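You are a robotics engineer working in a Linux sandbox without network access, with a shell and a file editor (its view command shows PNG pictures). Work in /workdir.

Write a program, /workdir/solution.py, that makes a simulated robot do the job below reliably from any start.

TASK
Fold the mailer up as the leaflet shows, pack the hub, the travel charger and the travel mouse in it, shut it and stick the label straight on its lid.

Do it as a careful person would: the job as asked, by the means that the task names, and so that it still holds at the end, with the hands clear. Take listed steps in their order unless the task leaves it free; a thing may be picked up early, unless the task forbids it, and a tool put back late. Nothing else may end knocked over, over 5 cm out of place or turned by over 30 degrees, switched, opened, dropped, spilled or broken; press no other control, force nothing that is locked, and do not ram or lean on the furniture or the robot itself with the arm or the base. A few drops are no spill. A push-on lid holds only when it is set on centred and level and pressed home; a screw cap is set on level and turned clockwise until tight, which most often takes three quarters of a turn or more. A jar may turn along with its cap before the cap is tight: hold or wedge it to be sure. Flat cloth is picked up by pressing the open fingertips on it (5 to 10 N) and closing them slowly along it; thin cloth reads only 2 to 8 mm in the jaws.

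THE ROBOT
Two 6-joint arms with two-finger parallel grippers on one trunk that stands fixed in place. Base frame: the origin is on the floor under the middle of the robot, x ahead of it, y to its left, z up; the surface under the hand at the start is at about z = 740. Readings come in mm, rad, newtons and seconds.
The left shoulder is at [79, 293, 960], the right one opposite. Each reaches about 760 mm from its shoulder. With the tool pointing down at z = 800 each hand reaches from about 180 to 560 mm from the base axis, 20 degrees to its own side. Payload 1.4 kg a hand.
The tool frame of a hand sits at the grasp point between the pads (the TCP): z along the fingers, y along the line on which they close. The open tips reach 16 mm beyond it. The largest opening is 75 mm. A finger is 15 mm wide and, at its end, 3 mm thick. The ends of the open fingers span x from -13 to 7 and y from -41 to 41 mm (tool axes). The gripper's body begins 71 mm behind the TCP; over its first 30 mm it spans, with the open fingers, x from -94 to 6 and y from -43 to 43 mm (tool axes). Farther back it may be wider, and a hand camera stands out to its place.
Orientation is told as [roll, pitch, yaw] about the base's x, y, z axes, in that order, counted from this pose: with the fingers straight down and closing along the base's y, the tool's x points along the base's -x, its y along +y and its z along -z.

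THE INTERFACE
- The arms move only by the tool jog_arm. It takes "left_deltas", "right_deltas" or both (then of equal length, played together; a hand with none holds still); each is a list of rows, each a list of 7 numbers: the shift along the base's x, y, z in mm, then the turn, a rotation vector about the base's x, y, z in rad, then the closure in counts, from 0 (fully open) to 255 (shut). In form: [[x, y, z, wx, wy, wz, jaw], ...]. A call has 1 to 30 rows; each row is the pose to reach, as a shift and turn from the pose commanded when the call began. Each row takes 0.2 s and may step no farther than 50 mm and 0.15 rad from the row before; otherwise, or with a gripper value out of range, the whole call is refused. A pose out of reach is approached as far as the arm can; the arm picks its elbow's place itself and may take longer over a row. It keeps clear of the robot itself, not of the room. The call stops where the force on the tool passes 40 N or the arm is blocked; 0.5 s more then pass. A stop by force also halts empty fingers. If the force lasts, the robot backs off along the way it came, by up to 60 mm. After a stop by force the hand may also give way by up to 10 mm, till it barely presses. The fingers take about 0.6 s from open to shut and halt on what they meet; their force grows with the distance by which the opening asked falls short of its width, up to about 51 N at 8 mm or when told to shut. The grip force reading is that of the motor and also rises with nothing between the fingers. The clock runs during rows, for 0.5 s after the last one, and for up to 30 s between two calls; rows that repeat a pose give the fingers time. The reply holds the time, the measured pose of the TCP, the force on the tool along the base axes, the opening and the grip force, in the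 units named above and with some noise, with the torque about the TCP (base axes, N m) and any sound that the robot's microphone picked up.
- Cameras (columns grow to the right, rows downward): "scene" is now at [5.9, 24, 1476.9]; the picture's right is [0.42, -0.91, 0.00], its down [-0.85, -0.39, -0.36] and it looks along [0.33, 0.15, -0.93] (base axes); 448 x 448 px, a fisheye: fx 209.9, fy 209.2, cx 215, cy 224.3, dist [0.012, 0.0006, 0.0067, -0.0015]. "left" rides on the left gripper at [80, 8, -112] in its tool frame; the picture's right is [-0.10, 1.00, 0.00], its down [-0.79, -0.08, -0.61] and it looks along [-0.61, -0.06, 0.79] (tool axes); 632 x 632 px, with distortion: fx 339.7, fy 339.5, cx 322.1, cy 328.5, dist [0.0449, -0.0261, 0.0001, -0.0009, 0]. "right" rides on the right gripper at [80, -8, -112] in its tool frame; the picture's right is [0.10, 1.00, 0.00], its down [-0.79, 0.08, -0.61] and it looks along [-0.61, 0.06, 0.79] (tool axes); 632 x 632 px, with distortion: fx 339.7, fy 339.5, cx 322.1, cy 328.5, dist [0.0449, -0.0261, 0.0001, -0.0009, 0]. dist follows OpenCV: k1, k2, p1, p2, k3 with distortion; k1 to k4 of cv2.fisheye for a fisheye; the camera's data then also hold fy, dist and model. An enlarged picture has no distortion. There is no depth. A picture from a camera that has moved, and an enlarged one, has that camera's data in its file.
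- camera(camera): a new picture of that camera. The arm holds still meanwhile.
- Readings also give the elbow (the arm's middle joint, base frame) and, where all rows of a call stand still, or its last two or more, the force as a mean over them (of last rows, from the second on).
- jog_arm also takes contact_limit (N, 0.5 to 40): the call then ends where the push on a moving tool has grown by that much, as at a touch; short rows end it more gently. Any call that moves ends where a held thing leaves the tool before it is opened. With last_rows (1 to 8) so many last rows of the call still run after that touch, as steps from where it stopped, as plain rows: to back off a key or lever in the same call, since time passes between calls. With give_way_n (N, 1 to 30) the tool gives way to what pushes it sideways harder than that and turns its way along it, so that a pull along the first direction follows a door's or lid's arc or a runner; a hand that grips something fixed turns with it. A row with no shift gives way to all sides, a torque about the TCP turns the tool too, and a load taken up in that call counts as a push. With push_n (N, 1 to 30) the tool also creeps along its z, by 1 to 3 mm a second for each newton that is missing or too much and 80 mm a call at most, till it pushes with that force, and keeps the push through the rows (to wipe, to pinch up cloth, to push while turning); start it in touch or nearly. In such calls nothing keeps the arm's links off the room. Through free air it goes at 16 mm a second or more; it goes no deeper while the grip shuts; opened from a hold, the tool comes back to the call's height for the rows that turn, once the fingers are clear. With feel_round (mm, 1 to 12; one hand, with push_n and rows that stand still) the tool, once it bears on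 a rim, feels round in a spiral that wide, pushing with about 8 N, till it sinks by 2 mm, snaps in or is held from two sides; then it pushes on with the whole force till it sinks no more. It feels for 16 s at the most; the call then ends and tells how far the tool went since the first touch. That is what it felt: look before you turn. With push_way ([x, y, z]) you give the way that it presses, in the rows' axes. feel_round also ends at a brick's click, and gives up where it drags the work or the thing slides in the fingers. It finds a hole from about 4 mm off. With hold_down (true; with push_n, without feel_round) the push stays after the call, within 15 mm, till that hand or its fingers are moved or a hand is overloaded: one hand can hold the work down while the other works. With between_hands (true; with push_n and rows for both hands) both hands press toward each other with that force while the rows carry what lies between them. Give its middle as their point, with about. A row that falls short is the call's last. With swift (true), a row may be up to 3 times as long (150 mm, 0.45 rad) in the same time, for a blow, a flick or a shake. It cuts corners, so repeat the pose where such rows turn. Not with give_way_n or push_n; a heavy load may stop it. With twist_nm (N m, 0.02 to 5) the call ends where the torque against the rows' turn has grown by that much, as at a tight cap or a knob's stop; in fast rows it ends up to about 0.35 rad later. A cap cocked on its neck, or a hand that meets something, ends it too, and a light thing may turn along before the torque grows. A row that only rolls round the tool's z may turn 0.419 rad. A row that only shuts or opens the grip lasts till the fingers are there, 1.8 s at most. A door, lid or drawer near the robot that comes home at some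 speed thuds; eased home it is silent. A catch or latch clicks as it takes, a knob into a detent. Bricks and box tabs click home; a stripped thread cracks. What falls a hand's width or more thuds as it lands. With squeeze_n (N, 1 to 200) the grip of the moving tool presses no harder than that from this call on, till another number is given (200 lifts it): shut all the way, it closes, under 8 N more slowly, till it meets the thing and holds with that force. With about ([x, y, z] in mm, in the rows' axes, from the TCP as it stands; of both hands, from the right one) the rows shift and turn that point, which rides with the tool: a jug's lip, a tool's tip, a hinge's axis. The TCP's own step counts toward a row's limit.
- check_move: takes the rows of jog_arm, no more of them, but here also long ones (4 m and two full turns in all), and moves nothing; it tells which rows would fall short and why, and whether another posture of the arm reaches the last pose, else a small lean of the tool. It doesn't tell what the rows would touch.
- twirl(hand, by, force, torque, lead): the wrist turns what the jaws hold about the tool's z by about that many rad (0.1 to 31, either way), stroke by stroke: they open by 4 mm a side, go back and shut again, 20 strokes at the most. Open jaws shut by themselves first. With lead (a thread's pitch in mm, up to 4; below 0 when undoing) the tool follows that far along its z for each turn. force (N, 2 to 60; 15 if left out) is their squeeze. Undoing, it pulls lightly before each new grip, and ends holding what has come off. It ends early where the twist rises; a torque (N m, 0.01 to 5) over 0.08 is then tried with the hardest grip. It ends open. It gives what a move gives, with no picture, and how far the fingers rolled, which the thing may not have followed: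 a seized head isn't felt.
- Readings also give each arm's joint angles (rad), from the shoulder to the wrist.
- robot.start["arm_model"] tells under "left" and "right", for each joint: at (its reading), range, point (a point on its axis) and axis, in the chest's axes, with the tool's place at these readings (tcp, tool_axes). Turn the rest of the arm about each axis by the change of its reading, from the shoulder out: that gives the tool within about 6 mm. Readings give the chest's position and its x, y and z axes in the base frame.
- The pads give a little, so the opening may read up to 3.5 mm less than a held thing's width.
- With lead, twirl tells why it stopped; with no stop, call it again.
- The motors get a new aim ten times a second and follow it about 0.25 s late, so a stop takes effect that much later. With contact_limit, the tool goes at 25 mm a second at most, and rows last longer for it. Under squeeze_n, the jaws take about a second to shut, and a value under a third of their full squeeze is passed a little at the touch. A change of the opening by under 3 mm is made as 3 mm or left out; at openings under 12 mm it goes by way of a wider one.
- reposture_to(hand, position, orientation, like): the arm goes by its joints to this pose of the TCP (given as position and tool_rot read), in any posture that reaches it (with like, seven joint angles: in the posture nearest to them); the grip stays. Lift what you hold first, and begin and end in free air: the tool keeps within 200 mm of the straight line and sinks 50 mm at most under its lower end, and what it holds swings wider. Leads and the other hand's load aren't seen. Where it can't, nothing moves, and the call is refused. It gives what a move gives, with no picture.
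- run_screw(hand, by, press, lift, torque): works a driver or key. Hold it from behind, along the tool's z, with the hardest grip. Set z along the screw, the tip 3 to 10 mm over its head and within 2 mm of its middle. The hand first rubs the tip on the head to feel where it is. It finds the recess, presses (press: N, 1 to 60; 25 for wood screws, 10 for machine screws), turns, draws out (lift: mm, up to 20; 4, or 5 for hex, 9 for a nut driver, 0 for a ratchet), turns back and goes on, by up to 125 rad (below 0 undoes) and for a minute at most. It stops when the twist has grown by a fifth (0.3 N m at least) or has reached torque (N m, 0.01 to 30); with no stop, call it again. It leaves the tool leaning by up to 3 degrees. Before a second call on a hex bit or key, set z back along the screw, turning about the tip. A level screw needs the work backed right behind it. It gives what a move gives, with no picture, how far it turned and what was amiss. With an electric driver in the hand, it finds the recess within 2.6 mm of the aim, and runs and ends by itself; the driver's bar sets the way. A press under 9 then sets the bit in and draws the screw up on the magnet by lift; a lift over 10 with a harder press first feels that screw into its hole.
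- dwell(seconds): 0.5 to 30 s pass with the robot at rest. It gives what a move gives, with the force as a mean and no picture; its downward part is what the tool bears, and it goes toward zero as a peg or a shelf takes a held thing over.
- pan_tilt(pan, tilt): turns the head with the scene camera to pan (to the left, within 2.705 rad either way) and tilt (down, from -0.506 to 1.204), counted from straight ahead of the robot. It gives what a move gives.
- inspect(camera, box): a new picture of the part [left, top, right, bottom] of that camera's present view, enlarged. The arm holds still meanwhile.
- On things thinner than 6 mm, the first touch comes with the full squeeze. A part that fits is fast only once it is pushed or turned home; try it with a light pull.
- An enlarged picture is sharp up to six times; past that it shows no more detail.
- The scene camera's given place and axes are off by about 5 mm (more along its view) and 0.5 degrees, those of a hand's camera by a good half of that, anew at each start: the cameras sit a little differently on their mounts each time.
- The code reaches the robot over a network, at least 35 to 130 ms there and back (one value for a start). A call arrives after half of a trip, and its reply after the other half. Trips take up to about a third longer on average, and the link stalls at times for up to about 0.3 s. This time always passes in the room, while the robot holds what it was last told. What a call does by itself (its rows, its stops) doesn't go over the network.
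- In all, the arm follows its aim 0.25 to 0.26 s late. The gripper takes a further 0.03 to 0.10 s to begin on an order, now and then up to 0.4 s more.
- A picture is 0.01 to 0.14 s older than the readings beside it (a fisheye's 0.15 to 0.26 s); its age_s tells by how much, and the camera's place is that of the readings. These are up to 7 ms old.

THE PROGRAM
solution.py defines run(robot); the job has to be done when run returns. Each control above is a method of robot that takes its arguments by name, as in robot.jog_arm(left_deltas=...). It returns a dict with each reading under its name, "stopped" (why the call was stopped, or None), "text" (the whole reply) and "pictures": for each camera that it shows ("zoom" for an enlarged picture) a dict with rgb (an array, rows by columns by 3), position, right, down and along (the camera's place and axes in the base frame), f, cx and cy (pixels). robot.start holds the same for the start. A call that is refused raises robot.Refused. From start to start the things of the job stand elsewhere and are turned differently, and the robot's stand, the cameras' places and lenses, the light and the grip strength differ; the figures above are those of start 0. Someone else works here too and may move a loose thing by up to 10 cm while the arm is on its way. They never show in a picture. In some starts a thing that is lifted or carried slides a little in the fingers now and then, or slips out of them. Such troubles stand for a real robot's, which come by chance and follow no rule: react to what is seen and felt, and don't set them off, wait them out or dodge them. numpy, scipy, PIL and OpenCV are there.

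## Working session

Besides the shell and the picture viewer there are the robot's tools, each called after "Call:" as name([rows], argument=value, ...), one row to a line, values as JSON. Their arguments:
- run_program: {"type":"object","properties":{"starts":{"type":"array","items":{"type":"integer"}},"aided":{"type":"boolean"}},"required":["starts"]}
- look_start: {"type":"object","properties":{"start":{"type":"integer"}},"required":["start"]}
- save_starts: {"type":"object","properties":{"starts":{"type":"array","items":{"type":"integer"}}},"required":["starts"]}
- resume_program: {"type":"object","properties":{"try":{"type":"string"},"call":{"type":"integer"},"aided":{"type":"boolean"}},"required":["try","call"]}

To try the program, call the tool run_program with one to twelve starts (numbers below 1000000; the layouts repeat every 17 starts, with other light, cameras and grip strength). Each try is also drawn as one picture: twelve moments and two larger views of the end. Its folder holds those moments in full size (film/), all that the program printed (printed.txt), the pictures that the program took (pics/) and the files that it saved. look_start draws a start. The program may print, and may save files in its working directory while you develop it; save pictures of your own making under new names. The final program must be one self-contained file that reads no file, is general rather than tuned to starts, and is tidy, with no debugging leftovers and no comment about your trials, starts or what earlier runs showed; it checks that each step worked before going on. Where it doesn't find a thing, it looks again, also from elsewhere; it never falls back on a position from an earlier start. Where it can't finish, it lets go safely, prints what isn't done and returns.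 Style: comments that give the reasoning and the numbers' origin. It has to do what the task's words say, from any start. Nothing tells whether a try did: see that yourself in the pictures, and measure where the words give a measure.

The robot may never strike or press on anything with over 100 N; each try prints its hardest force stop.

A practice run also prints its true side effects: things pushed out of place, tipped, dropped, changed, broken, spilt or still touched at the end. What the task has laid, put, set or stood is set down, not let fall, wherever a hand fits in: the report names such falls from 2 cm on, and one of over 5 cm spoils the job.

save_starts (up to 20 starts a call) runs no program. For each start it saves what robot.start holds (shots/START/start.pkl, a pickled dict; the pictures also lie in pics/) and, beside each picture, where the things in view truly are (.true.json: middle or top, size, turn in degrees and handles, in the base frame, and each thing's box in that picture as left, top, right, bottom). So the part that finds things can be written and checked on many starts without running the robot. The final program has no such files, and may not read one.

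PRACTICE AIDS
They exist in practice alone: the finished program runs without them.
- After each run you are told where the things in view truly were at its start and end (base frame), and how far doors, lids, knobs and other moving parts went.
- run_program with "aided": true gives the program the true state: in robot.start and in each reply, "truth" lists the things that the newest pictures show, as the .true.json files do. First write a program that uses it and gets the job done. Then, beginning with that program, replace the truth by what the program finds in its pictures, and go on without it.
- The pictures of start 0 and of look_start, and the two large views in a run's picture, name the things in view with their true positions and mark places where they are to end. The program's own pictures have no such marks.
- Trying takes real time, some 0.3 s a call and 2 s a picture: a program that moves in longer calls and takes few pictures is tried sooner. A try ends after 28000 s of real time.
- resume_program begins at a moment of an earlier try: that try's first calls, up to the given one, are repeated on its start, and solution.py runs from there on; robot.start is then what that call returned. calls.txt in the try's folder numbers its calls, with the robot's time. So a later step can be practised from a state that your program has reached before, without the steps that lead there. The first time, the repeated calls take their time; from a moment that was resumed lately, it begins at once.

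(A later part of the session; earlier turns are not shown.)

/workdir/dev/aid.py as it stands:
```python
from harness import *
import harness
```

View /workdir/dev/a.png

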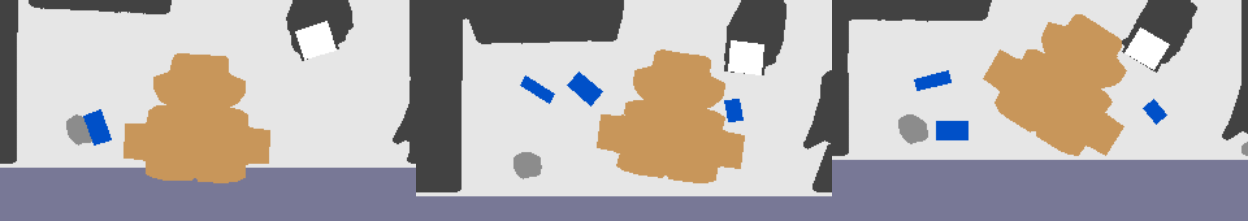

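```bash
cd /workdir; wc src/*.py; cat dev/harness.py; cat solution.py
```

```text
   156    706   5254 src/a_base.py
    76    597   4251 src/b_card.py
   267   1797  14453 src/c_arm.py
   129    968   7162 src/d_blank.py
   178   1318   9582 src/d_sight.py
   211   1248  10497 src/e_bench.py
   253   1924  14601 src/e_move.py
   182   1201  10123 src/e_pack.py
   297   2121  16478 src/f_fold.py
    91    555   4645 src/g_shut.py
    96    793   5680 src/h_label.py
    92    403   4503 src/i_job.py
  2028  13631 107229 total
"""dev only: loads src/*.py, adds checkpoints + logging"""
import glob,os,pickle,time,sys
for f in sorted(glob.glob('/workdir/src/*.py')): exec(compile(open(f).read(),f,'exec'))
np.set_printoptions(precision=1,suppress=True,linewidth=200)
SH={'front wall':'F','back wall':'B','lid':'lid','tuck flap':'tuck','left front ear':'LFe','right front ear':'RFe','left back ear':'LBe','right back ear':'RBe','left outer wall':'Lo','left wall top':'Lt','left inner wall':'Li','right outer wall':'Ro','right wall top':'Rt','right inner wall':'Ri','left lid wing':'Lw','right lid wing':'Rw'}
def log(*a):
    with open('log.txt','a') as f: print(*a,file=f)
class Counted:
    def __init__(s,r,n): s._r=r;s.n=n;s.Refused=r.Refused;s.start=r.start;s.truth=r.start.get('truth');s.t=r.start.get('t');s.calls=[]
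    def __getattr__(s,k):
        def f(**kw):
            r=getattr(s._r,k)(**kw);s.n+=1;s.truth=r.get('truth',s.truth);s.t=r.get('t',s.t)
            for l in r['text'].split('\n'):
                if k=='check_move': continue
                if 'of reach' in l or 'so far' not in l and ('sound' in l or 'heard' in l or 'stop' in l or 'short' in l): log('   #',s.n,l)
            return r
        return f
def truth(job):
    o=[]
    for t in job.robot.truth or []:
        n=t['name']
        if n=='mailer': o.insert(0,'box %d,%d,%d'%tuple(t['centre'])+f" h{wrap(t['yaw']+90):.0f}"+(f" TILT {t['tilt']}" if t['tilt'] else ''))
        elif 'now' in t and n[7:] in SH and abs(t['now'])>.9: o.append(f"{SH[n[7:]]}={t['now']:.0f}")
    if not any(x.startswith('B=') for x in o):
        for t in job.robot.truth or []:
            if t['name'].endswith('back ear') and job.place is not None:
                a=np.array(t['axis'])*(1 if 'left' in t['name'] else -1)@job.box[:3,:3];o.append(f'B~{np.degrees(np.arctan2(a[2],a[0])):.0f}');break
    if not any(x.startswith('F=') for x in o):
        for t in job.robot.truth or []:
            if t['name'].endswith('front ear') and job.place is not None:
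                a=np.array(t['axis'])*(1 if 'left' in t['name'] else -1)@job.box[:3,:3];o.append(f'F~{np.degrees(np.arctan2(-a[2],a[0])):.0f}');break
    return ' '.join(o[:1]+sorted(o[1:]))
def state(job,tag,*arms):
    o=f'[{job.robot.n}] {tag}: '+truth(job)
    for a in arms:
        B=invert(job.box)
        o+=f' | {a.name[0]} off {(B@a.tip)[:3,3]-(B@a.aim)[:3,3]} F {a.force.round().astype(int)} g{a.gap}'
    log(o)
def snap(job,tag,w=230,c=(20,0,20),hands=()):
    p=job.look(carry(job.box,np.array(c)+[[0,w,0],[0,-w,0]]));keep(job,p,tag);tr=list(job.robot.truth or [])
    for s in hands:
        keep(job,job.look_from(job.arms[s]),tag+'_'+job.arms[s].name[0]);tr+=[t for t in job.robot.truth or [] if t['name'] not in [x['name'] for x in tr]]
    job.robot.truth=tr
    state(job,tag);return p
def keep(job,p,tag):
    os.makedirs('snaps',exist_ok=True);n=f'snaps/{job.robot.n:04d}_{tag}'
    cv2.imwrite(n+'.png',p.rgb[...,::-1])
    pickle.dump(dict(data={k:v for k,v in p.data.items() if k!='rgb'},frame=p.frame,truth=job.robot.truth,place=job.place,folds=dict(getattr(job,'folds',{})),arms={s:dict(joints=a.joints,slack=a.slack,errors=a.errors,gap=a.gap,goal=a.goal) for s,a in job.arms.items()}),open(n+'.pkl','wb'))
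def ck(job,tag):
    job.rest();r=job.robot;job.robot=None
    os.makedirs('/workdir/ck',exist_ok=True)
    key='%s_%s_%s'%(job.reply['t'],job.reply['left_position'],job.reply['right_position'])
    pickle.dump((job,r.n),open(f'/workdir/ck/{os.path.basename(os.getcwd())}_{r.n}_t{job.reply["t"]}.pkl','wb'));job.robot=r
    log('CHECKPOINT',tag,os.path.basename(os.getcwd()),r.n)
JOB=[]
def begin(robot,cls):
    r=begin_(robot,cls);JOB[:]=[r[0]];return r
def begin_(robot,cls):
    if robot.start.get('t',1)==0: return cls(Counted(robot,0)),True
    st=os.path.basename(os.getcwd()).split('_')[1]
    c=sorted(glob.glob(f'/workdir/ck/*_{st}_*.pkl'),key=lambda f:(abs(float(f.split('_t')[-1][:-4])-robot.start['t']),-os.path.getmtime(f)))
    job,n=pickle.load(open(c[0],'rb'));job.__class__=cls;job.robot=Counted(robot,n);log('RESUMED',c[0],robot.start['t']);job.note(robot.start)
    return job,False

def tipzoom(job,a,tag,pt=(0,0,0),w=50):
    p=Picture(job.robot.start['pictures'][a.name]) if a.name in job.robot.start.get('pictures',{}) else Picture(pickle.load(open('/workdir/shots/0/start.pkl','rb'))['pictures'][a.name])
    u,v=p.pixels(pt,a.camera_seat())
    keep(job,Picture(job.robot.inspect(camera=a.name,box=[int(u-w),int(v-w),int(u+w),int(v+w)])['pictures']['zoom'],a.tip@a.camera_seat()),tag)

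def ang(job,name):
    for t in job.robot.truth or []:
        if t['name']=='mailer '+name: return t['now']
    return float('nan')
def tplace(job):
    for t in job.robot.truth or []:
        if t['name']=='mailer': return np.array([*t['centre'][:2],wrap(t['yaw']+90)])+getattr(job,'off',np.array([4,-5.4,-.4]))

def safe(f):
    def run(robot):
        try: f(robot)
        except Exception as e:
            import traceback
            log('EXC',repr(e),[(os.path.basename(x.filename)[:3],x.lineno) for x in traceback.extract_tb(e.__traceback__)][1:])
            if JOB: snap(JOB[0],'exc',hands=SIDES);state(JOB[0],'exc',*JOB[0].arms.values());log([(invert(JOB[0].box)@a.tip)[:3,3] for a in JOB[0].arms.values()])
    return run

def zoomat(job,a,tag,pt,w=50):
    """zoom of a hand camera at a point of the mailer's frame"""
    p=Picture(pickle.load(open('/workdir/shots/1/start.pkl','rb'))['pictures'][a.name],a.tip@a.camera_seat())
    u,v=np.clip(p.pixels(carry(job.box,pt)),w,632-w)
    keep(job,Picture(job.robot.inspect(camera=a.name,box=[int(u-w),int(v-w),int(u+w),int(v+w)])['pictures']['zoom'],p.frame),tag)
def fine(job,side='left'):
    a=[ang(job,side+n) for n in(' outer wall',' wall top',' inner wall')];c=np.cumsum(a)
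    log('   fine',a,'tab y %.1f z %.1f'%(FLOOR_Y+[57,7,58]@cos(c),1.4+[57,7,58]@sin(c)))
def thing(job,name):
    for t in job.robot.truth or []:
        if t['name']==name: return np.array([*t['centre'][:2],t['yaw']])+getattr(job,'off',np.array([4,-5.4,-.4]))
def tlog(job,*names):
    log('   ',*[f"{t['name']} {t['centre']} yaw {t['yaw']} tilt {t['tilt']} z{t['foot_top_z']};" for t in job.robot.truth or [] if t['name'] in names])

SNAP=set();TRIES=[2]
def fmt(a):
    if isinstance(a,(float,np.floating)): return f'{a:.2f}'
    if isinstance(a,(tuple,list)): return '('+','.join(map(fmt,a))+')'
    return str(a)
def pn(n): return n if isinstance(n,str) else ('L' if n[1]>0 else 'R')+n[0]
def mine(job,t):
    """a true place in the program's frame"""
    M=getattr(job,'M',np.eye(4));p=carry(M,t['centre'])
    return np.r_[p[:2],t['yaw']+bearing(M[:3,0])+(t['name']!='hub')*90]
def align(job):
    m=[t for t in job.robot.truth or [] if t['name']=='mailer']
    if m: job.M=job.box@invert(on_table(*m[0]['centre'][:2],m[0]['yaw']+90))
def err(job,name,place):
    for t in job.robot.truth or []:
        if t['name']==name and place is not None:
            e=place-mine(job,t);e[2]=wrap(e[2],180);return f'err{e}'
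    return 'err?'
def trace(job,tag,*args):
    if "play" in job.__dict__: return
    arms=[a for a in args if isinstance(a,Arm)];pics=[a for a in args if isinstance(a,Picture)];rest=[a for a in args if not isinstance(a,(Arm,Picture))]
    for p in pics: keep(job,p,tag.replace(' ','_'))
    n=job.robot.n
    if tag=='gauged': return align(job)
    if tag=='seek': return log(f'[{n}] seek',args[0],fmt(args[1]),err(job,args[0],args[1][1]))
    if tag=='sight': return log(f'[{n}] sight',*map(fmt,rest),err(job,rest[0],None if rest[2] is None else job.things[rest[0]]+rest[2]))
    if tag=='survey': return log(f'[{n}] survey',job.place,err(job,'mailer',job.place),fmt(rest[1]),*[f'{pn(k)}:{job.folds[k]:.0f}' for k in rest[0]],'|',truth(job))
    if tag=='label':
        T={t['name']:t for t in job.robot.truth or []};e=''
        if 'label' in T and 'mailer' in T: m,l=T['mailer'],T['label'];e=f"true {about(UP,-m['yaw']-90)@(np.array(l['centre'])-m['centre'])} {wrap(l['yaw']-m['yaw'])}"
        return log(f'[{n}] label',*map(fmt,rest),e)
    if tag in('lag','dragged','note'): return log(f'[{n}]',tag,*map(fmt,rest))
    if tag in SNAP or tag=='trouble' or '*' in SNAP:
        tr=[]
        for nm,p in [('',job.look(carry(job.box,np.array([20,0,20])+[[0,260,0],[0,-260,0]])))]:
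            keep(job,p,tag.replace(' ','_'));tr=list(job.robot.truth or [])
        for a in arms:
            keep(job,job.look_from(a),tag.replace(' ','_')+'_'+a.name[0]);tr+=[t for t in job.robot.truth or [] if t['name'] not in [x['name'] for x in tr]]
        job.robot.truth=tr
    state(job,' '.join([tag]+list(map(fmt,rest))),*arms)
def go(robot,upto=99,snap=(),cls=None):
    SNAP.clear();SNAP.update(snap)
    j,fresh=begin(robot,cls or Job)
    for i,(n,f) in enumerate(j.steps()):
        if getattr(j,'stage',0)<=i<=upto:
            log(f'--- {i} {n} [{j.robot.n}] t={j.robot.t}');(j.insist(f,TRIES[0]) if i>1 else f());j.stage=i+1;ck(j,n)
    return j
import sys;sys.path.insert(0,'/workdir/dev')
from aid import *
@safe
def run(robot): go(robot,snap={'prised','under','down','laid','home'})
```

```bash
cd /workdir; cat src/g_shut.py src/i_job.py
```

```text
def on_lid(panel, point, lid=0.0, fold=0.0):
    """Where a point of the lid, or of a flap folded on it, is when the tray stands."""
    return folded(panel, point, {panel: fold, "back": 90, "lid": lid})


def square_to(tilt, force):
    """A force on the outer face of a panel that leans forward from upright by a tilt."""
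    return -force * np.array([cos(tilt), 0, sin(tilt)])


class Shutter(Folder):
    def crease_tuck(self, arm, lid=5.0):
        side = arm.side

        def grip(tilt, lid, short=0.0):
            return self.spot(on_lid("tuck", [243 + short, side * 58, CARD / 2], lid, tilt - lid),
                             about([0, 1, 0], -tilt) @ mirrored(side, 90, 14, 90))
        self.move(arm, [grip(lid, lid, 55), grip(lid, lid)], 170, opening=60)
        self.move(arm, [grip(lid, lid)] * 4, 80, opening=[30, 0, 0, 0])
        trace(self, "gripped", arm)
        self.move(arm, [grip(*angles) for angles in [(30, 0), (55, -8), (72, -20), (82, -35)]], 130)
        self.rest(5)
        trace(self, "tuck", arm)
        self.move(arm, [grip(66, -18), grip(60, -5), grip(60, -5), grip(60, -5), grip(60, -5, 45)], 170, opening=[0, 0, 30, 30, 30])
        trace(self, "free")

    def fold_wing(self, arm, lid=5.0):
        side = arm.side

        def grip(angle, reach=22.0, opening=0.0, short=0.0):
            turned, tilt = -10 if opening else 90 - angle, lid - angle / 14
            return self.spot(on_lid(("wing", side), [178, side * (WING_Y + reach), CARD / 2], tilt, angle),
                             about([0, 1, 0], -tilt) @ mirrored(side, turned, 49, turned), (0, side * opening / 2, short))
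        self.move(arm, [grip(0, short=60), grip(0)], 170, opening=60)
        self.settle(arm)
        self.move(arm, [grip(0)] * 4, 80, opening=[30, 0, 0, 0])
        trace(self, "gripped", arm)
        self.move(arm, [grip(angle) for angle in (25, 50, 75, 100)], 170)
        trace(self, "turned", arm)
        angles = np.array([100, 115, 130, 145])
        self.move(arm, [grip(angle, 36, 26) for angle in angles], 50, 2.8 * np.c_[-cos(angles), -side * sin(angles), 0 * angles] @ self.box[:3, :3].T, 26)
        self.rest(7)
        trace(self, "wing", arm)
        self.move(arm, [grip(110, 36, 26), grip(70, 36, 26), grip(70, 36, 26, 45)], 150)
        trace(self, "free")

    def tuck_in(self, lid=-10.0):
        arm, backer, out = self.arms[RIGHT], self.arms[LEFT], PANELS["front"][2]
        axes, behind = hand(90, 16, 90), mirrored(LEFT, 0, 58, 98)

        def astride(lid, tuck, above=0.0):
            return on_lid("tuck", [254.5, 0, 0], lid, tuck) + above * UP, max(lid - 40, 3) + above / 3, 43
        self.stroke(backer, [((85, 190, 90), behind), ((85, 20, 35), behind), ((66, -5, 25), behind)], 170)
        self.lead(arm, out, axes, [((20, -140, 220), 12, 43), astride(lid, 64, 28), astride(lid, 64, 12)], 170)
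        self.settle(arm, backer)
        trace(self, "above")
        for angles, back in [([(lid + 3, 80), (5, 88), (20, 88), (35, 88), (48, 92)], 0), ([(54, 102), (57, 113), (63, 113), (72, 108)], 2.5)]:
            self.move(backer, [backer.aim], push=-back * self.box[:3, 0])
            self.lead(arm, out, axes, [astride(*pair) for pair in angles], 60, [square_to(lid + tuck, (tuck - 64) / 9) + square_to(lid, 1.8) for lid, tuck in angles])
            trace(self, "led", arm, backer)
        for x, z, lean, push in [(-54, 64, 20, (1.5, 0, -6)), (-60, 64, 8, (0, 0, -7)), (-64, 63, -5, (0, 0, -12))]:
            self.lead(arm, out, axes, [((x, 0, z), lean, 43)], 50, push)
            trace(self, "rolled", arm, backer)
        self.rest(9)
        trace(self, "home", *self.arms.values())
        self.move(backer, [backer.tip, self.spot((85, 20, 35), behind), self.spot((85, 190, 90), behind)], 150)
        self.unhold(arm)
        trace(self, "free")

    def fold_flaps(self, goal):
        """Step 6 of the leaflet: the lid's wings and its tuck flap."""
        for side in SIDES:
            arm, holder = self.arms[side], self.arms[-side]
            self.grip_front(holder, goal)
            self.fold_wing(arm)
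            self.folds = {**self.folds, ("wing", side): 87}
            if side == RIGHT:
                self.crease_tuck(arm)
                self.folds = {**self.folds, "tuck": 64, "lid": -10}
            self.let_go(arm, 30, (0, side * 35, 5))
            self.let_go(holder)
            self.survey("lid", "tuck", ("wing", side))

    def shut(self):
        self.tuck_in()
        self.let_go(self.arms[RIGHT], 43)
        self.stand_by(self.arms[LEFT])
        self.folds = {**self.folds, "tuck": 90, "lid": 90}
        self.survey("lid", "tuck")


# ---------------------------------------------------------------- the job

WALLS_SHAPE = np.array(rectangle(-65, 75, -223, 223), float)    # what the mailer covers with two walls up
BOX_SHAPE = np.array(rectangle(-60, 85, -140, 140), float)


class Job(Labeller):
    def plan(self):
        """Choose a place for each step, and the hands that work in it. Returns the cells that this needs free."""
        def walls(side, first):
            return lambda job: (job.raise_walls(side), job.grip_back(job.arms[-first], job.place))
        brink = np.array([(self.edge + FLOOR_X - OVERHANG, y, 0) for y in range(-150, 131, 10)])
        ways = {side: self.station(lambda job: job.prise(side), OUTLINE, self.place, brink) for side in (RIGHT, LEFT)}
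        self.prise_side = min(ways, key=lambda way: ways[way][0])
        choices = [ways[self.prise_side]]
        ways = {(side, first): self.station(walls(side, first), OUTLINE, choices[0][1]) for side in (RIGHT, LEFT) for first in SIDES}
        self.wall_side, self.first = min(ways, key=lambda way: ways[way][0])
        choices.append(ways[self.wall_side, self.first])
        # Each step ends with the grip by which the mailer is taken to the next one's place.
        for shape, step in [
                (WALLS_SHAPE, lambda job: (job.first_side(self.first, job.place), job.grip_front(job.arms[self.first], job.place))),
                (BOX_SHAPE, lambda job: (job.second_side(-self.first, job.place), job.grip_front(job.arms[RIGHT], job.place))),
                (BOX_SHAPE, lambda job: (job.fold_flaps(job.place), job.shut()))]:
            choices.append(self.station(step, shape, choices[-1][1]))
        costs, self.stations, points = zip(*choices)
        trace(self, "note", self.wall_side, self.first, *zip(np.round(costs), self.stations))
        self.expect(max(costs) < np.inf, "there is no room to fold the mailer")
        points, needed = np.concatenate(points), np.zeros_like(patch(OUTLINE))
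        needed[cells(points[points[:, 2] < TABLE_Z + GOODS_HEIGHT + 15])] = 1
        way = [self.place, *self.route(self.place, self.stations[0]), *self.stations[1:]]
        for i, (start, goal) in enumerate(zip(way, way[1:])):
            for place in np.linspace(start, start + shift(start, goal), 8):
                needed |= patch(placed(place, OUTLINE if i < len(way) - 4 else WALLS_SHAPE))
        return cv2.dilate(needed, disc(16))

    def make_room(self):
        needed = self.plan()
        for name in GOODS[::-1]:
            self.set_aside(name, needed)
        self.park(*self.arms.values())
        self.find_blank()

    def open_blank(self):
        """Give the back crease a first bend, so that pressing on one half of the blank lifts the other."""
        self.slide(self.stations[0], [6, 12, 3])
        self.prise(self.prise_side)
        self.park(*self.arms.values())
        self.locate()

    def look_round(self):
        self.gauge()
        trace(self, "gauged")
        self.measure_edge()
        self.chart()

    def stand_walls(self):
        self.slide(self.stations[1], [8, 10, 3])
        self.raise_walls(self.wall_side)

    def bring_to_rest(self):
        if np.any(abs(shift(self.place, self.stations[4])) > [12, 20, 5]):
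            self.grip_front(self.arms[RIGHT], self.stations[4])
            self.let_go(self.arms[RIGHT])

    def stick_label(self):
        for grip in LABEL_GRIPS:
            if self.rehearse(lambda job: (job.peel(grip), job.lay(grip), job.stick()), self.place)[0] < 90:
                break
        else:
            raise Stuck("the label is out of reach")
        trace(self, "note", grip)
        self.peel(grip)
        self.lay(grip)
        self.stick()
        self.survey("lid")
        self.label_on_lid()

    def steps(self):
        return [
            ("finding the things", self.look_round),
            ("making room", self.make_room),
            ("opening the blank", self.open_blank),
            ("the front and back walls", self.stand_walls),
            ("the first side wall", lambda: self.first_side(self.first, self.stations[2])),
            ("the second side wall", lambda: self.second_side(-self.first, self.stations[3])),
            ("moving the box", self.bring_to_rest),
            *((f"packing the {name}", lambda name=name: self.pack(name)) for name in GOODS),
            ("the lid's flaps", lambda: self.fold_flaps(self.stations[4])),
            ("shutting the lid", self.shut),
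            ("the label", self.stick_label)]
```

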